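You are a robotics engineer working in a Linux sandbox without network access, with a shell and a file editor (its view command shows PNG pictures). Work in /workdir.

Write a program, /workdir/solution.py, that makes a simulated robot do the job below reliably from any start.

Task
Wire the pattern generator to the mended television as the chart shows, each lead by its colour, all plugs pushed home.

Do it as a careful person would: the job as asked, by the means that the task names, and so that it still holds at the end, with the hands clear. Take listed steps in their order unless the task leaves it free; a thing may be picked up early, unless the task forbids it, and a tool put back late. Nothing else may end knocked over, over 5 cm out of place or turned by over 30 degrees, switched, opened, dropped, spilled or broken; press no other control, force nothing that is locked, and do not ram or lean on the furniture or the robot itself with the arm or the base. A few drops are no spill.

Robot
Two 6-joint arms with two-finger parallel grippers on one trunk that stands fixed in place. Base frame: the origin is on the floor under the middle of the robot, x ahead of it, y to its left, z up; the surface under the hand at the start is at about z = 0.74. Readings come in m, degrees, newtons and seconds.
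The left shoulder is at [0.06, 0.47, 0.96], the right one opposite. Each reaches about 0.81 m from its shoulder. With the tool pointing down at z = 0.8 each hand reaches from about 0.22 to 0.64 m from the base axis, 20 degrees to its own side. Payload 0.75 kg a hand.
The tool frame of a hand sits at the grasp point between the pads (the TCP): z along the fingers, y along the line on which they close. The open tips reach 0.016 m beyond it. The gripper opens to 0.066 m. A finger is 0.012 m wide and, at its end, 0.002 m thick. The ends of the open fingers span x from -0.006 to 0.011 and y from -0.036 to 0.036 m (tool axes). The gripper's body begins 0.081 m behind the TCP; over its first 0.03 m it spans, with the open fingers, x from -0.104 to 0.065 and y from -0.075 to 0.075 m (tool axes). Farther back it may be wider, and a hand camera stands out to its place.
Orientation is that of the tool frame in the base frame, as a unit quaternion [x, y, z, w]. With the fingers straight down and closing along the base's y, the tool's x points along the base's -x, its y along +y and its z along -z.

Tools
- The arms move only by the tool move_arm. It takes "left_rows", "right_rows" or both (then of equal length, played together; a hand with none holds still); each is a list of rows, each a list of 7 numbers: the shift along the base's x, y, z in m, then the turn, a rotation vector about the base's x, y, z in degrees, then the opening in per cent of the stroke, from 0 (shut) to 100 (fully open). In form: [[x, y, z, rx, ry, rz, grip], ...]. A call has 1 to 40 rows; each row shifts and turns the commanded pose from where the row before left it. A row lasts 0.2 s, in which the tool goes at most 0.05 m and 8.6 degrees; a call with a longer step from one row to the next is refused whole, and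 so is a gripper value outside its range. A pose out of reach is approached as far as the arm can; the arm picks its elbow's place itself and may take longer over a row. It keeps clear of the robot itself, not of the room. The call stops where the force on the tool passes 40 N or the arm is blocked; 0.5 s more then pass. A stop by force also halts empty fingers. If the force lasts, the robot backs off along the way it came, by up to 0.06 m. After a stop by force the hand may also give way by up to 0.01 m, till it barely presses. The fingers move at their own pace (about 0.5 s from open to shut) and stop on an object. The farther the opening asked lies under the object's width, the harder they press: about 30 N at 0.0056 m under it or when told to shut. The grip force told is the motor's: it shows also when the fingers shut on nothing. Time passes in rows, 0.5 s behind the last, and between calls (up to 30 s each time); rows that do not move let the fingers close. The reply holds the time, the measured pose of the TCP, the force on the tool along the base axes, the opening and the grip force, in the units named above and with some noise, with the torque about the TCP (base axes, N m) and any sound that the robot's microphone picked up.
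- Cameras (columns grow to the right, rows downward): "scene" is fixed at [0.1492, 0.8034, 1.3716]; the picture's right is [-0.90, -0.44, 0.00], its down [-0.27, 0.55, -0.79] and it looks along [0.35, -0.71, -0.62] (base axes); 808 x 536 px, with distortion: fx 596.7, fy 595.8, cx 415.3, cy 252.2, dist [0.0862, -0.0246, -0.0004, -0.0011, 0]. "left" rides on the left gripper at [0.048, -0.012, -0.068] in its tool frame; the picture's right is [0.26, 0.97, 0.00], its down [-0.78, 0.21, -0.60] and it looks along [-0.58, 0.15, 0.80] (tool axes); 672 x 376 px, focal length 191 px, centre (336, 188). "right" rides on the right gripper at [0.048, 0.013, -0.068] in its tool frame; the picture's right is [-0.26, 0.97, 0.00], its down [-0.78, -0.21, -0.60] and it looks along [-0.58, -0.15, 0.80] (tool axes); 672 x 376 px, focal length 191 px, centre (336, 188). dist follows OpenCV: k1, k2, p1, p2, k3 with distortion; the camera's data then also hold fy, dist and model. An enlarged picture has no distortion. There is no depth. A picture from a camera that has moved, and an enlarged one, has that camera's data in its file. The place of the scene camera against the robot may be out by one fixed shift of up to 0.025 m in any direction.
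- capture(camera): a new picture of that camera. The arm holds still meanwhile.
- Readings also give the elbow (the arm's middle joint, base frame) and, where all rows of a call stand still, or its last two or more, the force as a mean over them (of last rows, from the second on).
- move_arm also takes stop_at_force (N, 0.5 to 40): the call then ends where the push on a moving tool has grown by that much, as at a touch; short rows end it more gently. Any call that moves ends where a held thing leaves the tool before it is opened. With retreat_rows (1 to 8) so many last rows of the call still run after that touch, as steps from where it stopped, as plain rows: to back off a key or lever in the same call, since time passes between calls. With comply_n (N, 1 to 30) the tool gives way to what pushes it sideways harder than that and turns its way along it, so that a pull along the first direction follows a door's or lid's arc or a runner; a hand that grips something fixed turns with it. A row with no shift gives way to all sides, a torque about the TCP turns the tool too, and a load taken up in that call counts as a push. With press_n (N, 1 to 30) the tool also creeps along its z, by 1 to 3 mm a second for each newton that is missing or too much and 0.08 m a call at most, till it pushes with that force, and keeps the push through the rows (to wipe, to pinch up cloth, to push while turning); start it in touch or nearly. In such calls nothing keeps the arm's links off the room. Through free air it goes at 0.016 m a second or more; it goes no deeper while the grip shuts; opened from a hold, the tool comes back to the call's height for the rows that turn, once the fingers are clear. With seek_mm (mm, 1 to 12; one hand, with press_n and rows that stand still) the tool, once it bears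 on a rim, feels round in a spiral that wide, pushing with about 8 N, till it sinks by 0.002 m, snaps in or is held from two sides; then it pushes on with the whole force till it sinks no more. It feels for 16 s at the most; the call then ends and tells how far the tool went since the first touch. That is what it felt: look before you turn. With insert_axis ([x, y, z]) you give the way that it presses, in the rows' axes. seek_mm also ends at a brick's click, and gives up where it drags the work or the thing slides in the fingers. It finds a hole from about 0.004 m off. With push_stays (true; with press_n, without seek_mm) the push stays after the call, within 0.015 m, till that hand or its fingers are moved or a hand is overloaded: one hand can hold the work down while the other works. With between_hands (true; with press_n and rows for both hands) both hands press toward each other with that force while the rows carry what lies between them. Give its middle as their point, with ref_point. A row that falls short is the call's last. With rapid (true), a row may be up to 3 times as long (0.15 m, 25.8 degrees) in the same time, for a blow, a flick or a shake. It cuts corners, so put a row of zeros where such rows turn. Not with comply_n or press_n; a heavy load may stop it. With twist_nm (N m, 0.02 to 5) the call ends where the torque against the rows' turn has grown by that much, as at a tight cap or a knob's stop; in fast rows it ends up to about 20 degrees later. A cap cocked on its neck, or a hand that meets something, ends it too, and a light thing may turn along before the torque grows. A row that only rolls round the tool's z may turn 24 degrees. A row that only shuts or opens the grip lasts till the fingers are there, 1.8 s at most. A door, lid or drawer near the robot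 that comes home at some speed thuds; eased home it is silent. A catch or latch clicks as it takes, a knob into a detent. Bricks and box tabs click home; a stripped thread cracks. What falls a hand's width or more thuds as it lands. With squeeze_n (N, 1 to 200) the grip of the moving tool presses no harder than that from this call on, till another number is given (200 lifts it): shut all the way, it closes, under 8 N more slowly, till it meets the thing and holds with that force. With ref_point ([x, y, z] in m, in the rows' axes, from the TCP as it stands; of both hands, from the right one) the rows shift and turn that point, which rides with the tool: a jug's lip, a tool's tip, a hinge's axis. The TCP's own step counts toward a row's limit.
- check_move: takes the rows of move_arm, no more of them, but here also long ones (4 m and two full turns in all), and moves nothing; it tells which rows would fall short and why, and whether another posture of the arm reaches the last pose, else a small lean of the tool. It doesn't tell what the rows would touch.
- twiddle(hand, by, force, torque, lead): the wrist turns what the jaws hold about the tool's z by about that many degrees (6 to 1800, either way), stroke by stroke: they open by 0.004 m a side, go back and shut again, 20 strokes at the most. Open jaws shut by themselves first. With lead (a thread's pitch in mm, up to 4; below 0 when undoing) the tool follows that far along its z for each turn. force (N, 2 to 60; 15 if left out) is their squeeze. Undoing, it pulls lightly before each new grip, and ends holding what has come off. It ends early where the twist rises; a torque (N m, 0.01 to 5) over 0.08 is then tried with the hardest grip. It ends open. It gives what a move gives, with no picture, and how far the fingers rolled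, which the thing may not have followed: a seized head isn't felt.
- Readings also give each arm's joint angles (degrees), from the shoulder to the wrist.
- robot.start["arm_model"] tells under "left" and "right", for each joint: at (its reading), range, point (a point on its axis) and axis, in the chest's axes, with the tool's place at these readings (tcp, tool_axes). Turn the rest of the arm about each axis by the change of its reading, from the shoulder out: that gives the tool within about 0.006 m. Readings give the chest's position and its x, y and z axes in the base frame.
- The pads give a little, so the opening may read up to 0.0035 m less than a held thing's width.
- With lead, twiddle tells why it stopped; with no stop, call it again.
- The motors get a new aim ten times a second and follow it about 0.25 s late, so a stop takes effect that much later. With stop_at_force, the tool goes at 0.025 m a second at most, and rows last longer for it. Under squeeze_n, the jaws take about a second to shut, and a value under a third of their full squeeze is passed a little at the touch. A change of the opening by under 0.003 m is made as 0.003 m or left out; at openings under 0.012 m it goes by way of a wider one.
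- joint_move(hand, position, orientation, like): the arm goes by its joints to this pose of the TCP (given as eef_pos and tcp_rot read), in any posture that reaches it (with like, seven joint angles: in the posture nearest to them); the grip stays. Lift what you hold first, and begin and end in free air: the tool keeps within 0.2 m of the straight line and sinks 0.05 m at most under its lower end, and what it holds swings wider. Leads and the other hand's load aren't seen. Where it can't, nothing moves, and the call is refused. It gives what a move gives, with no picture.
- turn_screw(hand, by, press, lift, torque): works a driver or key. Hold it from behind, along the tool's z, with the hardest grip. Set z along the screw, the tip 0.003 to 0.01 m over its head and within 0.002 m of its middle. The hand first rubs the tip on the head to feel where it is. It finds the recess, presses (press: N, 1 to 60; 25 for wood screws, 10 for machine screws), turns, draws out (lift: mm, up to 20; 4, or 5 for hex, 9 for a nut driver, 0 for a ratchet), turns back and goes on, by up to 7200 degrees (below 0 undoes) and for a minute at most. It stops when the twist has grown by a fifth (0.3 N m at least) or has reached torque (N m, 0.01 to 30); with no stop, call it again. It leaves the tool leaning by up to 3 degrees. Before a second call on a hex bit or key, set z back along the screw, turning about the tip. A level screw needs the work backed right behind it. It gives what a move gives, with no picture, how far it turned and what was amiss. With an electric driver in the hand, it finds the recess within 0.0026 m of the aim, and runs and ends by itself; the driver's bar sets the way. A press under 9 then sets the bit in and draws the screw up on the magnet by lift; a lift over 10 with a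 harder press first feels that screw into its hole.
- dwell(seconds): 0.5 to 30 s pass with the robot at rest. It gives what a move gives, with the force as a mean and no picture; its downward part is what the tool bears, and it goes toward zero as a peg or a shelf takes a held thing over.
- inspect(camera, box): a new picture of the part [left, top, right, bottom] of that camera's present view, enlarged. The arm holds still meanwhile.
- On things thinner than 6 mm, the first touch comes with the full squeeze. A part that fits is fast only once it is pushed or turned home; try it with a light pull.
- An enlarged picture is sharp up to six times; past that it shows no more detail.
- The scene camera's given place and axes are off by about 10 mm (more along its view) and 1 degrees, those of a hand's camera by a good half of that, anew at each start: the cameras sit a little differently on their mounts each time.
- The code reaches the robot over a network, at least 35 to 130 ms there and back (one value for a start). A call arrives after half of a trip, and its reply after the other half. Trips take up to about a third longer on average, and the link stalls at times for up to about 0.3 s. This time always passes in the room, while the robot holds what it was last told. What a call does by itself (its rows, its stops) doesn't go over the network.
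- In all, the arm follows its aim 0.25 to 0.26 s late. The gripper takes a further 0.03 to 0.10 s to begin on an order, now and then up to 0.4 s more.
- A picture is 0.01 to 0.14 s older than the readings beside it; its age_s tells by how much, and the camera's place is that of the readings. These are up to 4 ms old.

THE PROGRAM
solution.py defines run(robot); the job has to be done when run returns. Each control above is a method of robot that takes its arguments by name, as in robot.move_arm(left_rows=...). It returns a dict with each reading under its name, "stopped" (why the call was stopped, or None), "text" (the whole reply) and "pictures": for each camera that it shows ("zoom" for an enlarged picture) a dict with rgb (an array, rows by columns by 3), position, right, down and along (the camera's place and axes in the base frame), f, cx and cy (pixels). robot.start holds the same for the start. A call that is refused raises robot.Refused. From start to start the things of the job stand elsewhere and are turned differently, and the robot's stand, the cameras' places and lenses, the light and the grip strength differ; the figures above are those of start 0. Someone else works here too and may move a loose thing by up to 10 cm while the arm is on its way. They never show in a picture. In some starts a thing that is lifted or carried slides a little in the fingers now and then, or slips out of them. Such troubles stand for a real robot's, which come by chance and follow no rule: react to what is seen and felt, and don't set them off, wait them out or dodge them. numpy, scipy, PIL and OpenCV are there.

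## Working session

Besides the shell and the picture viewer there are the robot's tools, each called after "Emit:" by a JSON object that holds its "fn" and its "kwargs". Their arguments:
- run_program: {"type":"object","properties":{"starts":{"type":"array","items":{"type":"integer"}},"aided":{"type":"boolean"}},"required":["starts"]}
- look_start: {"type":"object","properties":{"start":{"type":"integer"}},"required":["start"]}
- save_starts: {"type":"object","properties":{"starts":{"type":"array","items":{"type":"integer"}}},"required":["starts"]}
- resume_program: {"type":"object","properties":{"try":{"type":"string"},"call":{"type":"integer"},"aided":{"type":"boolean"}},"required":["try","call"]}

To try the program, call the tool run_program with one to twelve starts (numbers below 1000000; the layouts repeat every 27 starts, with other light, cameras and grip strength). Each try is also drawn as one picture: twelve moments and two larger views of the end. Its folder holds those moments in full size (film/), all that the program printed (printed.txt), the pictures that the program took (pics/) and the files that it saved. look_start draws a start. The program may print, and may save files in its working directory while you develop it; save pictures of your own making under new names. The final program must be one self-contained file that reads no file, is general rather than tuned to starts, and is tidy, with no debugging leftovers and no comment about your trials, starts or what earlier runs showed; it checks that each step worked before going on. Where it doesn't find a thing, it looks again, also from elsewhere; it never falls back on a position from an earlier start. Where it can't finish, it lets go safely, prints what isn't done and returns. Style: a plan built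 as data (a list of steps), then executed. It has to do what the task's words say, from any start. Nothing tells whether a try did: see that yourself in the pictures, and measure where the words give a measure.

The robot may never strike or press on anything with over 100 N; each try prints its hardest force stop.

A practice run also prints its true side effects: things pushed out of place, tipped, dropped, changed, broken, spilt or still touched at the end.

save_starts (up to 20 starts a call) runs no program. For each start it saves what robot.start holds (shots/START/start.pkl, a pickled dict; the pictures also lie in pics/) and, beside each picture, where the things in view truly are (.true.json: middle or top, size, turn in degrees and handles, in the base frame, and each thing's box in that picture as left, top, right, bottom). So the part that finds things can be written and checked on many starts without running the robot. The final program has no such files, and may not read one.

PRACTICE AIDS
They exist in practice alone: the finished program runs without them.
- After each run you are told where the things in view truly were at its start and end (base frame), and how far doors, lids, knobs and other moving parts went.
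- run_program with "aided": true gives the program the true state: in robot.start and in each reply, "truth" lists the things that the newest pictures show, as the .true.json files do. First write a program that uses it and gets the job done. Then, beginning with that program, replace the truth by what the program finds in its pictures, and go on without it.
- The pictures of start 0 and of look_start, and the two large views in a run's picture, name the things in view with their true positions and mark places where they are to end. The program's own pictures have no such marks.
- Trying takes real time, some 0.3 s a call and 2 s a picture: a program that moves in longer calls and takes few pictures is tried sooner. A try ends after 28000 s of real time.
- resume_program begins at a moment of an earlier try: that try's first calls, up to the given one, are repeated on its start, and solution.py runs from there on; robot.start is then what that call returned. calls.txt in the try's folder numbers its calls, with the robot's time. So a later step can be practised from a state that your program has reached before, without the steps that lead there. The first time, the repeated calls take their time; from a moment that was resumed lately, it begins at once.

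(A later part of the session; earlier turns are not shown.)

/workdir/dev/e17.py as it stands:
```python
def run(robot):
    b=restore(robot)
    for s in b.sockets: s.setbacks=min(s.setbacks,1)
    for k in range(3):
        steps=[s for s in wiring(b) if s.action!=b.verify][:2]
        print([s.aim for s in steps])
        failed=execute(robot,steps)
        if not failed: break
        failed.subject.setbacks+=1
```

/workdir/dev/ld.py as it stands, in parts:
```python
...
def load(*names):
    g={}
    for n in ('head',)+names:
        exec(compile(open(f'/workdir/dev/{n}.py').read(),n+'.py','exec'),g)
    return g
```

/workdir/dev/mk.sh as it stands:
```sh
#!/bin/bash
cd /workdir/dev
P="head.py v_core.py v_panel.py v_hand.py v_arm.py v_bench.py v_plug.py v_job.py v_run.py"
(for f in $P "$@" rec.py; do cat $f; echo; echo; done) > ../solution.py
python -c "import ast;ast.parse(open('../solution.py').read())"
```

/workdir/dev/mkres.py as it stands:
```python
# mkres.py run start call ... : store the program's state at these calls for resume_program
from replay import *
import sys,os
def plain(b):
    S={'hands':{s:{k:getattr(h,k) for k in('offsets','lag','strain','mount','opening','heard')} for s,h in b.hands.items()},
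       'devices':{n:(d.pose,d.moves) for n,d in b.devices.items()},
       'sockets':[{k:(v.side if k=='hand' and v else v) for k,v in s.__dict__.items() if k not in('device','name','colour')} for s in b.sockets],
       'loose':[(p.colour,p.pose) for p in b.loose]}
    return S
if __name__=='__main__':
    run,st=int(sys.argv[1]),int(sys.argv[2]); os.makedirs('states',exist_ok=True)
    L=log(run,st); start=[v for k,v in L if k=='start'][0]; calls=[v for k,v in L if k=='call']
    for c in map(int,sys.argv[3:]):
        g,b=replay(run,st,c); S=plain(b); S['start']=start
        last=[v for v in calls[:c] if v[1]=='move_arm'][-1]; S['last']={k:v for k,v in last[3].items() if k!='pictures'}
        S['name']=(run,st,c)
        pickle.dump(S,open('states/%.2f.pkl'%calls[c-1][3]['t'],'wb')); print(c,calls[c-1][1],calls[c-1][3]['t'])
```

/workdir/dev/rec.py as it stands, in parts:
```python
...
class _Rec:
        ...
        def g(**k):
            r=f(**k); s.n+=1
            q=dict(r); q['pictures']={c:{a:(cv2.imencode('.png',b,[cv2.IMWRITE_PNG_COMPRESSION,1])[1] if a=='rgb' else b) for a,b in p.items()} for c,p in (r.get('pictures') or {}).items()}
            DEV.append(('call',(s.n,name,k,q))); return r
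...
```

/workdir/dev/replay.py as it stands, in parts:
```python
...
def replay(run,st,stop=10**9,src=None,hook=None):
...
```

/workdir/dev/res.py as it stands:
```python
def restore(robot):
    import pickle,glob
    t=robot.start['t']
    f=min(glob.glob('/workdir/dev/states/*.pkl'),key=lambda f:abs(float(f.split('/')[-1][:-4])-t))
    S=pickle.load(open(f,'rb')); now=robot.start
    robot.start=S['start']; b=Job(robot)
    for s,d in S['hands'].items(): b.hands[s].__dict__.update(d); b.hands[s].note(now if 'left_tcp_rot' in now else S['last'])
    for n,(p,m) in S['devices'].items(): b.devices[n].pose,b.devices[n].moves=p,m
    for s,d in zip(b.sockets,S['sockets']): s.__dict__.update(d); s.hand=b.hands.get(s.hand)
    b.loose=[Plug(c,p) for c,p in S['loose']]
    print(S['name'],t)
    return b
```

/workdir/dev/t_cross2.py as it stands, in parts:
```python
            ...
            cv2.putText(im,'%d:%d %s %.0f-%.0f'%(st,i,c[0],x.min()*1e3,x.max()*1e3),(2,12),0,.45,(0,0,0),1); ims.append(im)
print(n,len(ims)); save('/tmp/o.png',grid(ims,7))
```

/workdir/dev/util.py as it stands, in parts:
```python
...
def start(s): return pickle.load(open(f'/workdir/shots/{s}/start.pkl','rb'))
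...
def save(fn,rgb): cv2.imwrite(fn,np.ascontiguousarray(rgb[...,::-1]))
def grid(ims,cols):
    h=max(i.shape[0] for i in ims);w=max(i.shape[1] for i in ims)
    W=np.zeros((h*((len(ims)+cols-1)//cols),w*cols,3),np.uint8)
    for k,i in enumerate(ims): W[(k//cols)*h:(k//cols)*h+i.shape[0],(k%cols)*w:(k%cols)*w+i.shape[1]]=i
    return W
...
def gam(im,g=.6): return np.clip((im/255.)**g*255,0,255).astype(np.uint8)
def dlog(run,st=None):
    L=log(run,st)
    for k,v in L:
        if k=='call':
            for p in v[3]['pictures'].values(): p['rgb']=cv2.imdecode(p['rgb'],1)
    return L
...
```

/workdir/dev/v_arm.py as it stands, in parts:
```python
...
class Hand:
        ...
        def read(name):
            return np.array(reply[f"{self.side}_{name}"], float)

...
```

Emit:
{"fn": "resume_program", "kwargs": {"try": "031_start29", "call": 692}}

```text
start 29: the program ran to its end; ended at 1150 s after 47 calls; force stops 3, the hardest at 44 N; side effects: none; picture: runs/032_start29/film.png
truly, at the start (base frame, m): yellow lead middle [0.453, -0.271, 0.742]; yellow plug middle [0.439, 0.014, 0.746], turned -5.0 degrees; yellow plug middle [0.474, -0.557, 0.746], turned -174.0 degrees; white lead middle [0.24, -0.062, 0.742]; white plug middle [0.25, 0.229, 0.746], turned -2.0 degrees; white plug middle [0.232, -0.353, 0.746], turned -4.0 degrees; red lead middle [0.442, -0.136, 0.743]; red plug middle [0.484, 0.149, 0.746], turned 170.0 degrees; red plug middle [0.396, -0.421, 0.746], turned 173.0 degrees; black lead middle [0.364, -0.307, 0.742]; black plug middle [0.329, -0.021, 0.747], turned 6.0 degrees; black plug middle [0.402, -0.594, 0.747], turned 7.0 degrees; mended television middle [0.615, -0.318, 0.862], turned -98.0 degrees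; pattern generator middle [0.6, -0.023, 0.788], turned -100.0 degrees
truly, at the end (base frame, m): yellow lead middle [0.391, -0.221, 0.756]; yellow plug middle [0.363, 0.009, 0.746], turned 21.0 degrees; yellow plug middle [0.472, -0.257, 0.795], turned -112.0 degrees; white lead middle [0.365, -0.109, 0.763]; white plug middle [0.517, 0.033, 0.795], turned -99.0 degrees; white plug middle [0.466, -0.291, 0.795], turned 86.0 degrees; red lead middle [0.424, -0.108, 0.775]; red plug middle [0.512, -0.002, 0.795], turned 77.0 degrees; red plug middle [0.463, -0.326, 0.795], turned -101.0 degrees; black lead middle [0.423, -0.16, 0.763]; black plug middle [0.475, -0.212, 0.795], turned 83.0 degrees; pattern generator middle [0.6, -0.023, 0.788], turned -100.0 degrees; mended television middle [0.616, -0.318, 0.862], turned -98.0 degrees; blue fuse pack middle [0.322, -0.84, 0.751], turned -84.0 degrees; green battery pack middle [0.452, -0.84, 0.749], turned -95.0 degrees; wiring chart middle [0.757, 0.043, 0.88], turned -89.0 degrees
truly, parts that move: brown flat box lid flap turns from 90 (shut) to 0 (open) degrees: 0 at the start, 0 to 0 on the way, 0 at the end
(16, 10, 348) 1087.9
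['connect the yellow lead in VIDEO of the television', 'connect the white lead in LEFT of the generator']
pppCould not connect the yellow lead in VIDEO of the television: its plug doesn't go home.
['connect the red lead in RIGHT of the television', 'connect the white lead in LEFT of the generator']
Could not connect the red lead in RIGHT of the television: its plug is no longer where it was seen.
['connect the white lead in LEFT of the generator', 'connect the white lead in LEFT of the television']
Could not connect the white lead in LEFT of the generator: its plug is no longer where it was seen.
cpu 6
```

```bash
cd /workdir/dev; python - <<'E'
s=open('mkres.py').read()
s=s[:s.index("        pickle.dump(S")]+"        pickle.dump(S,open('states/%d_%d_%d.pkl'%(run,st,c),'wb')); print('\\nsaved',c,calls[c-1][1])\n"
s=s.replace("g,b=replay(run,st,c);","g,b=replay(run,st,c,hook=lambda g:g.update(print=lambda *a,**k:None));")
s=s.replace("S['last']={k:v for k,v in last[3].items() if k!='pictures'}","S['last']={k:v for k,v in last[3].items() if k!='pictures'}")
open('mkres.py','w').write(s)
s=open('res.py').read()
s=s.replace("""    t=robot.start['t']
    f=min(glob.glob('/workdir/dev/states/*.pkl'),key=lambda f:abs(float(f.split('/')[-1][:-4])-t))
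    S=pickle.load(open(f,'rb')); now=robot.start
""","""    now=robot.start; t=now.get('t')
    Ss=[pickle.load(open(f,'rb')) for f in glob.glob('/workdir/dev/states/*_*.pkl')]
    def off(S): return sum(np.abs(np.array(S['last'][k])-now[k]).sum() for k in('left_eef_pos','right_eef_pos'))+abs(S['last']['t']-t)/3000
    S=min(Ss,key=off); assert off(S)<0.02,off(S)
""")
open('res.py','w').write(s)
E
python mkres.py 31 29 692 | tail -1 & python mkres.py 31 35 133 564 | grep saved; wait; ./mk.sh res.py e17.py; ls states
```

```text
saved 692 inspect
saved 133 inspect
saved 564 move_arm
185.80.pkl
211.10.pkl
239.60.pkl
31_29_692.pkl
31_35_133.pkl
31_35_564.pkl
481.70.pkl
```

Emit:
{"fn": "resume_program", "kwargs": {"try": "031_start29", "call": 692}}

```text
start 29: the program ran to its end; ended at 1253 s after 119 calls; force stops 0; side effects: none; picture: runs/033_start29/film.png
truly, at the start (base frame, m): yellow lead middle [0.453, -0.271, 0.742]; yellow plug middle [0.439, 0.014, 0.746], turned -5.0 degrees; yellow plug middle [0.474, -0.557, 0.746], turned -174.0 degrees; white lead middle [0.24, -0.062, 0.742]; white plug middle [0.25, 0.229, 0.746], turned -2.0 degrees; white plug middle [0.232, -0.353, 0.746], turned -4.0 degrees; red lead middle [0.442, -0.136, 0.743]; red plug middle [0.484, 0.149, 0.746], turned 170.0 degrees; red plug middle [0.396, -0.421, 0.746], turned 173.0 degrees; black lead middle [0.364, -0.307, 0.742]; black plug middle [0.329, -0.021, 0.747], turned 6.0 degrees; black plug middle [0.402, -0.594, 0.747], turned 7.0 degrees; mended television middle [0.615, -0.318, 0.862], turned -98.0 degrees; pattern generator middle [0.6, -0.023, 0.788], turned -100.0 degrees
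truly, at the end (base frame, m): yellow lead middle [0.387, -0.116, 0.761]; yellow plug middle [0.524, 0.068, 0.795], turned -100.0 degrees; yellow plug middle [0.473, -0.257, 0.795], turned -100.0 degrees; white lead middle [0.365, -0.102, 0.762]; white plug middle [0.517, 0.033, 0.795], turned -98.0 degrees; red lead middle [0.426, -0.106, 0.773]; red plug middle [0.512, -0.001, 0.795], turned 76.0 degrees; red plug middle [0.463, -0.326, 0.795], turned -101.0 degrees; black lead middle [0.4, -0.147, 0.761]; black plug middle [0.501, -0.045, 0.795], turned 78.0 degrees; black plug middle [0.475, -0.211, 0.796], turned 85.0 degrees; pattern generator middle [0.6, -0.022, 0.788], turned -100.0 degrees; wiring chart middle [0.757, 0.043, 0.88], turned -89.0 degrees; mended television middle [0.615, -0.318, 0.862], turned -98.0 degrees; blue fuse pack middle [0.322, -0.84, 0.751], turned -84.0 degrees; green battery pack middle [0.452, -0.84, 0.749], turned -95.0 degrees
(31, 29, 692) 1087.9
['connect the yellow lead in VIDEO of the generator']
ygl 12.1 laid; ygl 2.0 laid; ygl 0.6 p13 in; cpu 13
```

Emit:
{"fn": "resume_program", "kwargs": {"try": "031_start35", "call": 564}}

```text
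start 35: the program ran to its end; ended at 1191 s after 139 calls; force stops 0; side effects: none; picture: runs/034_start35/film.png
truly, at the start (base frame, m): yellow lead middle [0.459, -0.133, 0.743]; yellow plug middle [0.444, 0.149, 0.746], turned -12.0 degrees; white lead middle [0.375, -0.077, 0.742]; white plug middle [0.321, 0.209, 0.746], turned 10.0 degrees; white plug middle [0.431, -0.362, 0.746], turned 9.0 degrees; red lead middle [0.466, -0.064, 0.743]; red plug middle [0.472, 0.222, 0.746], turned -1.0 degrees; red plug middle [0.463, -0.35, 0.746], turned -174.0 degrees; black lead middle [0.388, 0.091, 0.743]; black plug middle [0.423, 0.374, 0.747], turned 176.0 degrees; black plug middle [0.362, -0.188, 0.747], turned 7.0 degrees; pattern generator middle [0.613, 0.123, 0.788], turned -106.0 degrees; mended television middle [0.681, -0.179, 0.862], turned -100.0 degrees
truly, at the end (base frame, m): yellow lead middle [0.446, 0.036, 0.757]; yellow plug middle [0.547, 0.22, 0.794], turned -102.0 degrees; yellow plug middle [0.526, -0.19, 0.746], turned -21.0 degrees; white lead middle [0.42, 0.046, 0.765]; white plug middle [0.538, 0.187, 0.795], turned 72.0 degrees; white plug middle [0.534, -0.148, 0.795], turned 81.0 degrees; red lead middle [0.396, 0.009, 0.752]; red plug middle [0.466, 0.197, 0.747], turned -46.0 degrees; red plug middle [0.528, -0.183, 0.795], turned 81.0 degrees; black lead middle [0.393, 0.042, 0.759]; black plug middle [0.513, 0.111, 0.794], turned -101.0 degrees; black plug middle [0.545, -0.069, 0.794], turned 85.0 degrees; mended television middle [0.681, -0.179, 0.862], turned -100.0 degrees; pattern generator middle [0.613, 0.123, 0.788], turned -106.0 degrees
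truly, parts that move: brown flat box lid flap turns from 90 (shut) to 0 (open) degrees: 0 at the start, 0 to 0 on the way, 0 at the end; brown flat box left lid wing turns from 90 (shut) to 0 (open) degrees: 0 at the start, 0 to 0 on the way, 0 at the end
(31, 35, 564) 926.0
['connect the yellow lead in VIDEO of the television', 'connect the yellow lead in VIDEO of the generator']
tow; Could not connect the yellow lead in VIDEO of the television: neither its plug nor its cord can be got at.
['connect the yellow lead in VIDEO of the generator', 'connect the yellow lead in VIDEO of the television']
ygl 0.6 p13 in; tow; Could not connect the yellow lead in VIDEO of the television: neither its plug nor its cord can be got at.
['connect the yellow lead in VIDEO of the television']
tow; Could not connect the yellow lead in VIDEO of the television: neither its plug nor its cord can be got at.
cpu 11
```

```bash
cd /workdir/dev; cat > shcord.py <<'E'
from util import *
import sys
ims=[]; n=0
for k,v in dlog(int(sys.argv[1]),int(sys.argv[2])):
    if k=='call': n=v[0]
    if k=='note' and v[0]=='cord':
        im=gam(np.clip(v[1],0,255).astype(np.uint8),.7).copy(); im[...,1]=np.where(v[2]>.5,255,im[...,1])
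        for u in v[3]: cv2.circle(im,(int(u[0]),int(u[1])),1,(255,0,255),-1)
        im=np.ascontiguousarray(im[110:-50,30:-150].transpose(1,0,2)[::-1,::-1]); cv2.putText(im,str(n),(2,16),0,.6,(255,0,255),2); ims.append(im)
save('/tmp/o.png',grid(ims[:8],4)); print(len(ims))
E
python shcord.py 34 35
```

```text
15
```

View /tmp/o.png

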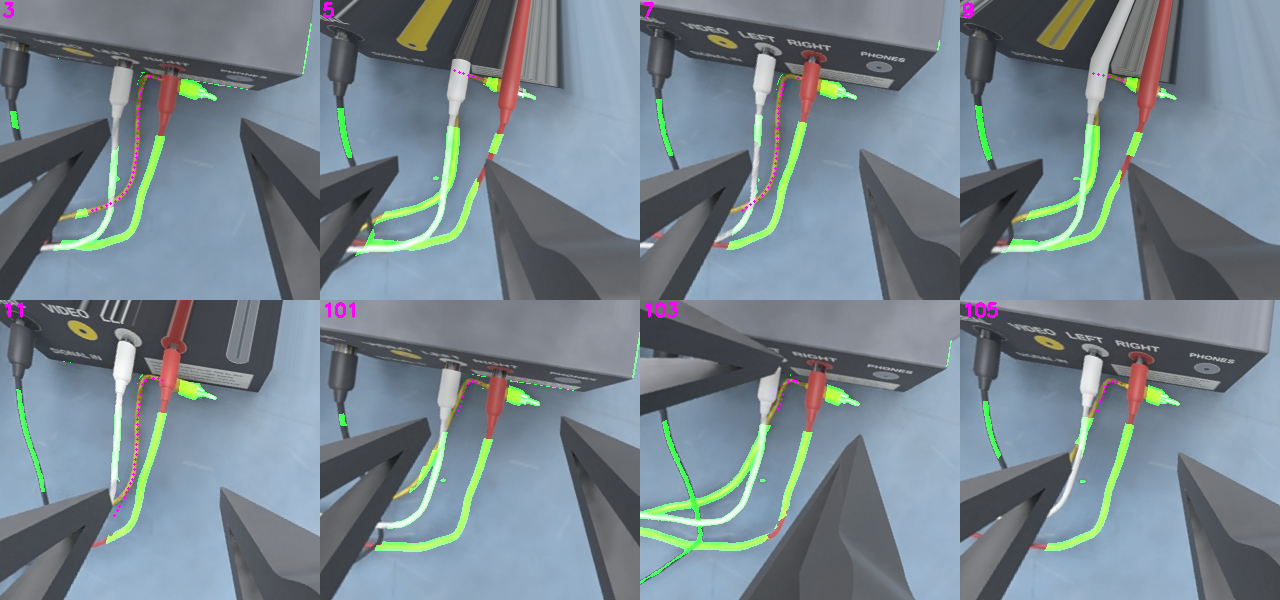

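```bash
cd /workdir/dev && wc -l *.py mk.sh && cat mk.sh && cat head.py v_core.py
```

```text
    25 an10.py
    31 an11.py
     9 an13.py
    16 an15.py
    19 an7.py
    22 an8.py
    18 an9.py
    26 e1.py
    22 e10.py
    25 e11.py
    29 e12.py
    25 e13.py
    25 e14.py
    26 e15.py
    15 e16.py
     9 e17.py
    30 e2.py
    31 e3.py
    23 e4.py
    14 e5.py
    18 e6.py
    77 e7.py
    22 e8.py
    14 e9.py
    15 fit_black.py
    18 fit_fing.py
    24 fit_fing2.py
    52 fit_fing3.py
    27 fit_kin0.py
    21 fit_kin1.py
    35 fit_kin2.py
    20 fit_pan0.py
    27 fit_pan1.py
    34 fit_pan2.py
    43 fit_plug.py
    21 fric.py
     9 fric2.py
    13 head.py
    17 holds.py
    26 kin.py
    23 lay.py
     7 ld.py
    49 lib0.py
    22 mkfits.py
    17 mkres.py
    11 mont.py
   503 old_job.py
    14 plot.py
    20 rec.py
    35 replay.py
    13 res.py
    14 shc.py
    17 shc2.py
    10 shcord.py
    14 sheet.py
    20 shw.py
     9 sv.py
    15 t_arm.py
    13 t_blk.py
    13 t_chart.py
    17 t_cross.py
    14 t_cross2.py
    26 t_det.py
     8 t_down.py
    15 t_fit.py
    16 t_fit2.py
    12 t_fit3.py
    12 t_fit4.py
    20 t_plan.py
    14 t_press.py
    15 t_reach.py
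    16 t_vp.py
    28 tr.py
    37 util.py
   346 v_arm.py
   309 v_bench.py
   210 v_core.py
    79 v_hand.py
   800 v_job.py
   631 v_job_old16.py
   134 v_panel.py
   249 v_plug.py
    53 v_run.py
     5 mk.sh
  4878 total
#!/bin/bash
cd /workdir/dev
P="head.py v_core.py v_panel.py v_hand.py v_arm.py v_bench.py v_plug.py v_job.py v_run.py"
(for f in $P "$@" rec.py; do cat $f; echo; echo; done) > ../solution.py
python -c "import ast;ast.parse(open('../solution.py').read())"
from collections import namedtuple

import cv2
import numpy as np
from scipy.optimize import least_squares
from scipy.spatial.transform import Rotation


def dev_log(*a):  #D
    DEV.append(("note", a))  #D


DEV = []  #D
# ---------------------------------------------------------------- geometry

def rot(axis, degrees):
    return Rotation.from_euler(axis, degrees, degrees=True).as_matrix()


def turn(vector):
    return cv2.Rodrigues(np.array(vector, float))[0]


def rotvec(matrix):
    return Rotation.from_matrix(matrix).as_rotvec()


def unit(v):
    return v / np.maximum(np.linalg.norm(v, axis=-1, keepdims=True), 1e-12)


def frame(axes=None, origin=(0, 0, 0)):
    T = np.eye(4)
    T[:3, :3] = np.eye(3) if axes is None else axes
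    T[:3, 3] = origin
    return T


def inv(T):
    return frame(T[:3, :3].T, -T[:3, :3].T @ T[:3, 3])


def apply(T, points):
    return np.asarray(points, float) @ T[:3, :3].T + T[:3, 3]


def nudge(T, change):
    """T shifted (m) and turned (rad) in its own axes."""
    return T @ frame(turn(change[3:]), change[:3])


def gap(a, b):
    """The shift and the turn, in the outer axes, that lead from pose a to pose b."""
    return np.concatenate([b[:3, 3] - a[:3, 3], rotvec(b[:3, :3] @ a[:3, :3].T)])


def moved_by(T, way):
    """T shifted, and perhaps turned about its own origin, in the outer axes."""
    axes = T[:3, :3] if len(way) == 3 else turn(way[3:]) @ T[:3, :3]
    return frame(axes, T[:3, 3] + way[:3])


def grid_of(*axes):
    return np.stack(np.meshgrid(*axes, indexing="ij"), -1).reshape(-1, len(axes)).astype(float)


def heading_of(T):
    return np.degrees(np.arctan2(T[1, 0], T[0, 0]))


# ---------------------------------------------------------------- pictures

class View:
    """One picture. Points are given in the camera's axes: right, down, along."""

    def __init__(self, picture):
        self.rgb = np.ascontiguousarray(picture["rgb"][..., :3])
        self.f = float(picture["f"])
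        self.centre = np.array([picture["cx"], picture["cy"]], float) - 0.5
        self.size = np.array(self.rgb.shape[1::-1])
        self.image = self.rgb.astype(np.float32)
        self.tone = np.sqrt(self.image + 4)
        self._slopes, self._free = {}, None
        self.visible = lambda points: points[..., 2] > 0.01

    def project(self, points):
        return self.centre + self.f * points[..., :2] / np.maximum(points[..., 2:], 1e-3)

    def rays(self, pixels):
        flat = (np.asarray(pixels, float) - self.centre) / self.f
        return np.concatenate([flat, np.ones(flat.shape[:-1] + (1,))], -1)

    def inside(self, pixels, margin=2):
        return np.all((pixels >= margin) & (pixels < self.size - 1 - margin), -1)

    @staticmethod
    def sample(image, pixels):
        flat = np.asarray(pixels, np.float32).reshape(-1, 2)
        padded = np.zeros((-(-max(len(flat), 1) // 512) * 512, 2), np.float32)
        padded[:len(flat)] = flat
        got = cv2.remap(image, padded.reshape(-1, 512, 2), None, cv2.INTER_LINEAR,
                        borderMode=cv2.BORDER_REPLICATE)
        return got.reshape((-1,) + image.shape[2:])[:len(flat)].reshape(
            pixels.shape[:-1] + image.shape[2:])

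    def free(self):
        """A mask of the pixels that look past the hand."""
        if self._free is None:
            w, h = self.size
            pixels = np.dstack(np.meshgrid(np.arange(1.5, w, 4), np.arange(1.5, h, 4)))
            coarse = self.visible(0.3 * self.rays(pixels)).astype(np.float32)
            self._free = cv2.resize(cv2.erode(coarse, np.ones((3, 3))), (w, h))
        return self._free

    def flat(self, plane, shape, image):
        """The image on a grid whose pixel (column, row, 1) lies at plane @ that, and what is seen of it."""
        lens = np.array([[self.f, 0, self.centre[0]], [0, self.f, self.centre[1]], [0, 0, 1]])
        flags = cv2.INTER_LINEAR | cv2.WARP_INVERSE_MAP
        size = (int(shape[1]), int(shape[0]))
        ahead = np.add.outer(plane[2, 1] * np.arange(size[1]), plane[2, 0] * np.arange(size[0])) > -plane[2, 2]
        seen = cv2.warpPerspective(self.free(), lens @ plane, size, flags=flags) > 0.99
        return (cv2.warpPerspective(image, lens @ plane, size, flags=flags, borderMode=cv2.BORDER_REPLICATE),
                (seen & ahead).astype(np.float32))

    def edge_strength(self, pixels, normals, blur, half=0.25):
        """0 to 1: how clearly an edge with these normals runs through these pixels."""
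        if blur not in self._slopes:
            smooth = cv2.GaussianBlur(self.tone, (0, 0), blur)
            gx = cv2.Sobel(smooth, -1, 1, 0) * (blur / 8)
            gy = cv2.Sobel(smooth, -1, 0, 1) * (blur / 8)
            self._slopes[blur] = np.dstack([(gx * gx - gy * gy).sum(2), 2 * (gx * gy).sum(2),
                                            (gx * gx + gy * gy).sum(2)])
        g = self.sample(self._slopes[blur], pixels)
        nx, ny = normals[..., 0], normals[..., 1]
        across = np.maximum(g[..., 0] * (nx * nx - ny * ny) + g[..., 1] * 2 * nx * ny, 0)
        size = np.sqrt(g[..., 2])
        return (across / (g[..., 2] + 1e-6)) ** 2 * size / (size + half) * self.inside(pixels)

    def find_edges(self, pixels, normals, reach):
        """Offset along each normal to the clearest edge near by, and that edge's strength."""
        steps = np.arange(-int(reach) - 2, int(reach) + 3, 0.5)
        line = pixels[:, None] + normals[:, None] * steps[:, None]
        side = normals[:, None, ::-1] * [1, -1]
        profile = sum(self.sample(self.image, line + side * k) for k in (-1, 0, 1)) / 3
        slope = np.linalg.norm(profile[:, 4:] - profile[:, :-4], axis=-1)
        level = np.sqrt((profile[:, 4:] + profile[:, :-4]).mean(-1) / 2 + 10)
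        steps = steps[2:-2]
        peak = (slope[:, 1:-1] >= slope[:, :-2]) & (slope[:, 1:-1] > slope[:, 2:])
        strength = slope / level
        liking = strength / (strength + 2) * np.exp(-0.5 * (steps / (0.7 * reach)) ** 2)
        best = (liking[:, 1:-1] * peak).argmax(1) + 1
        rows = np.arange(len(pixels))
        a, b, c = (slope[rows, best + k] for k in (-1, 0, 1))
        fine = np.clip(0.5 * (a - c) / np.minimum(a - 2 * b + c, -1e-6), -1, 1)
        return steps[best] + 0.5 * fine, strength[rows, best] * peak[rows, best - 1]

    def grain(self):
        """The strength of the edges that noise alone makes."""
        pixels = grid_of(*(np.linspace(20, side - 20, 18) for side in self.size))
        return np.median(self.find_edges(pixels, np.tile([0.6, 0.8], (len(pixels), 1)), 2)[1])


def outline_in(view, points, tangents):
    """Pixels and picture normals of an outline given by points and tangents."""
    pixels = view.project(points)
    along = unit(view.project(points + 1e-4 * tangents) - pixels)
    return pixels, along[..., ::-1] * [1, -1]


def fit_outline(views, outline, start, prior, reaches, visible=None, faintest=0.45):
    """Fit the parameters of outline(x) -> (points, tangents) to the edges in the views.

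    prior(x) gives residuals in standard deviations. Returns the parameters and, for each
    view and outline point, 1 where an edge was met, 0 where not and nan where it is hidden.
    """
    x = np.array(start, float)
    for reach in reaches:
        points, tangents = outline(x)
        free = points[:, 2] > 0.01
        if visible is not None:
            free &= visible(points)
        found = []
        for view in views:
            pixels, normals = outline_in(view, points, tangents)
            offset, strength = view.find_edges(pixels, normals, reach)
            seen = free & view.inside(pixels)
            weight = seen * (strength > faintest) * strength / (strength + 1)
            found.append((pixels + normals * offset[:, None], normals, weight, seen))

        def misses(x):
            points = outline(x)[0]
            return np.concatenate([((view.project(points) - target) * normals).sum(1)
                                   for view, (target, normals, _, _) in zip(views, found)])

        weights = np.concatenate([f[2] for f in found])
        scale = max(0.5, reach / 4)
        steps = 1e-5 * np.eye(len(x))
        miss, pull = misses(x), prior(x)
        J = np.stack([(misses(x + s) - miss) / 1e-5 for s in steps], 1)
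        P = np.stack([(prior(x + s) - pull) / 1e-5 for s in steps], 1)
        move = np.zeros(len(x))
        for _ in range(8):
            w = weights / (1 + ((miss + J @ move) / scale) ** 2) / (2 * scale) ** 2
            move = -np.linalg.solve((J.T * w) @ J + P.T @ P, (J.T * w) @ miss + P.T @ pull)
        x = x + move
    met = (np.abs(misses(x)) < 1.2) & (weights > 0)
    seen = np.concatenate([f[3] for f in found])
    return x, np.where(seen, met, np.nan).reshape(len(views), -1)


def share(met):
    """Share of the visible outline points that met an edge."""
    return np.nansum(met) / max(np.isfinite(met).sum(), 1)


def segment(a, b, count):
    a, b = np.array(a, float), np.array(b, float)
    share_along = (np.arange(count)[:, None] + 0.5) / count
    return a + (b - a) * share_along, np.tile(unit(b - a), (count, 1))


def joined(parts):
    return tuple(np.concatenate(column) for column in zip(*parts))
```

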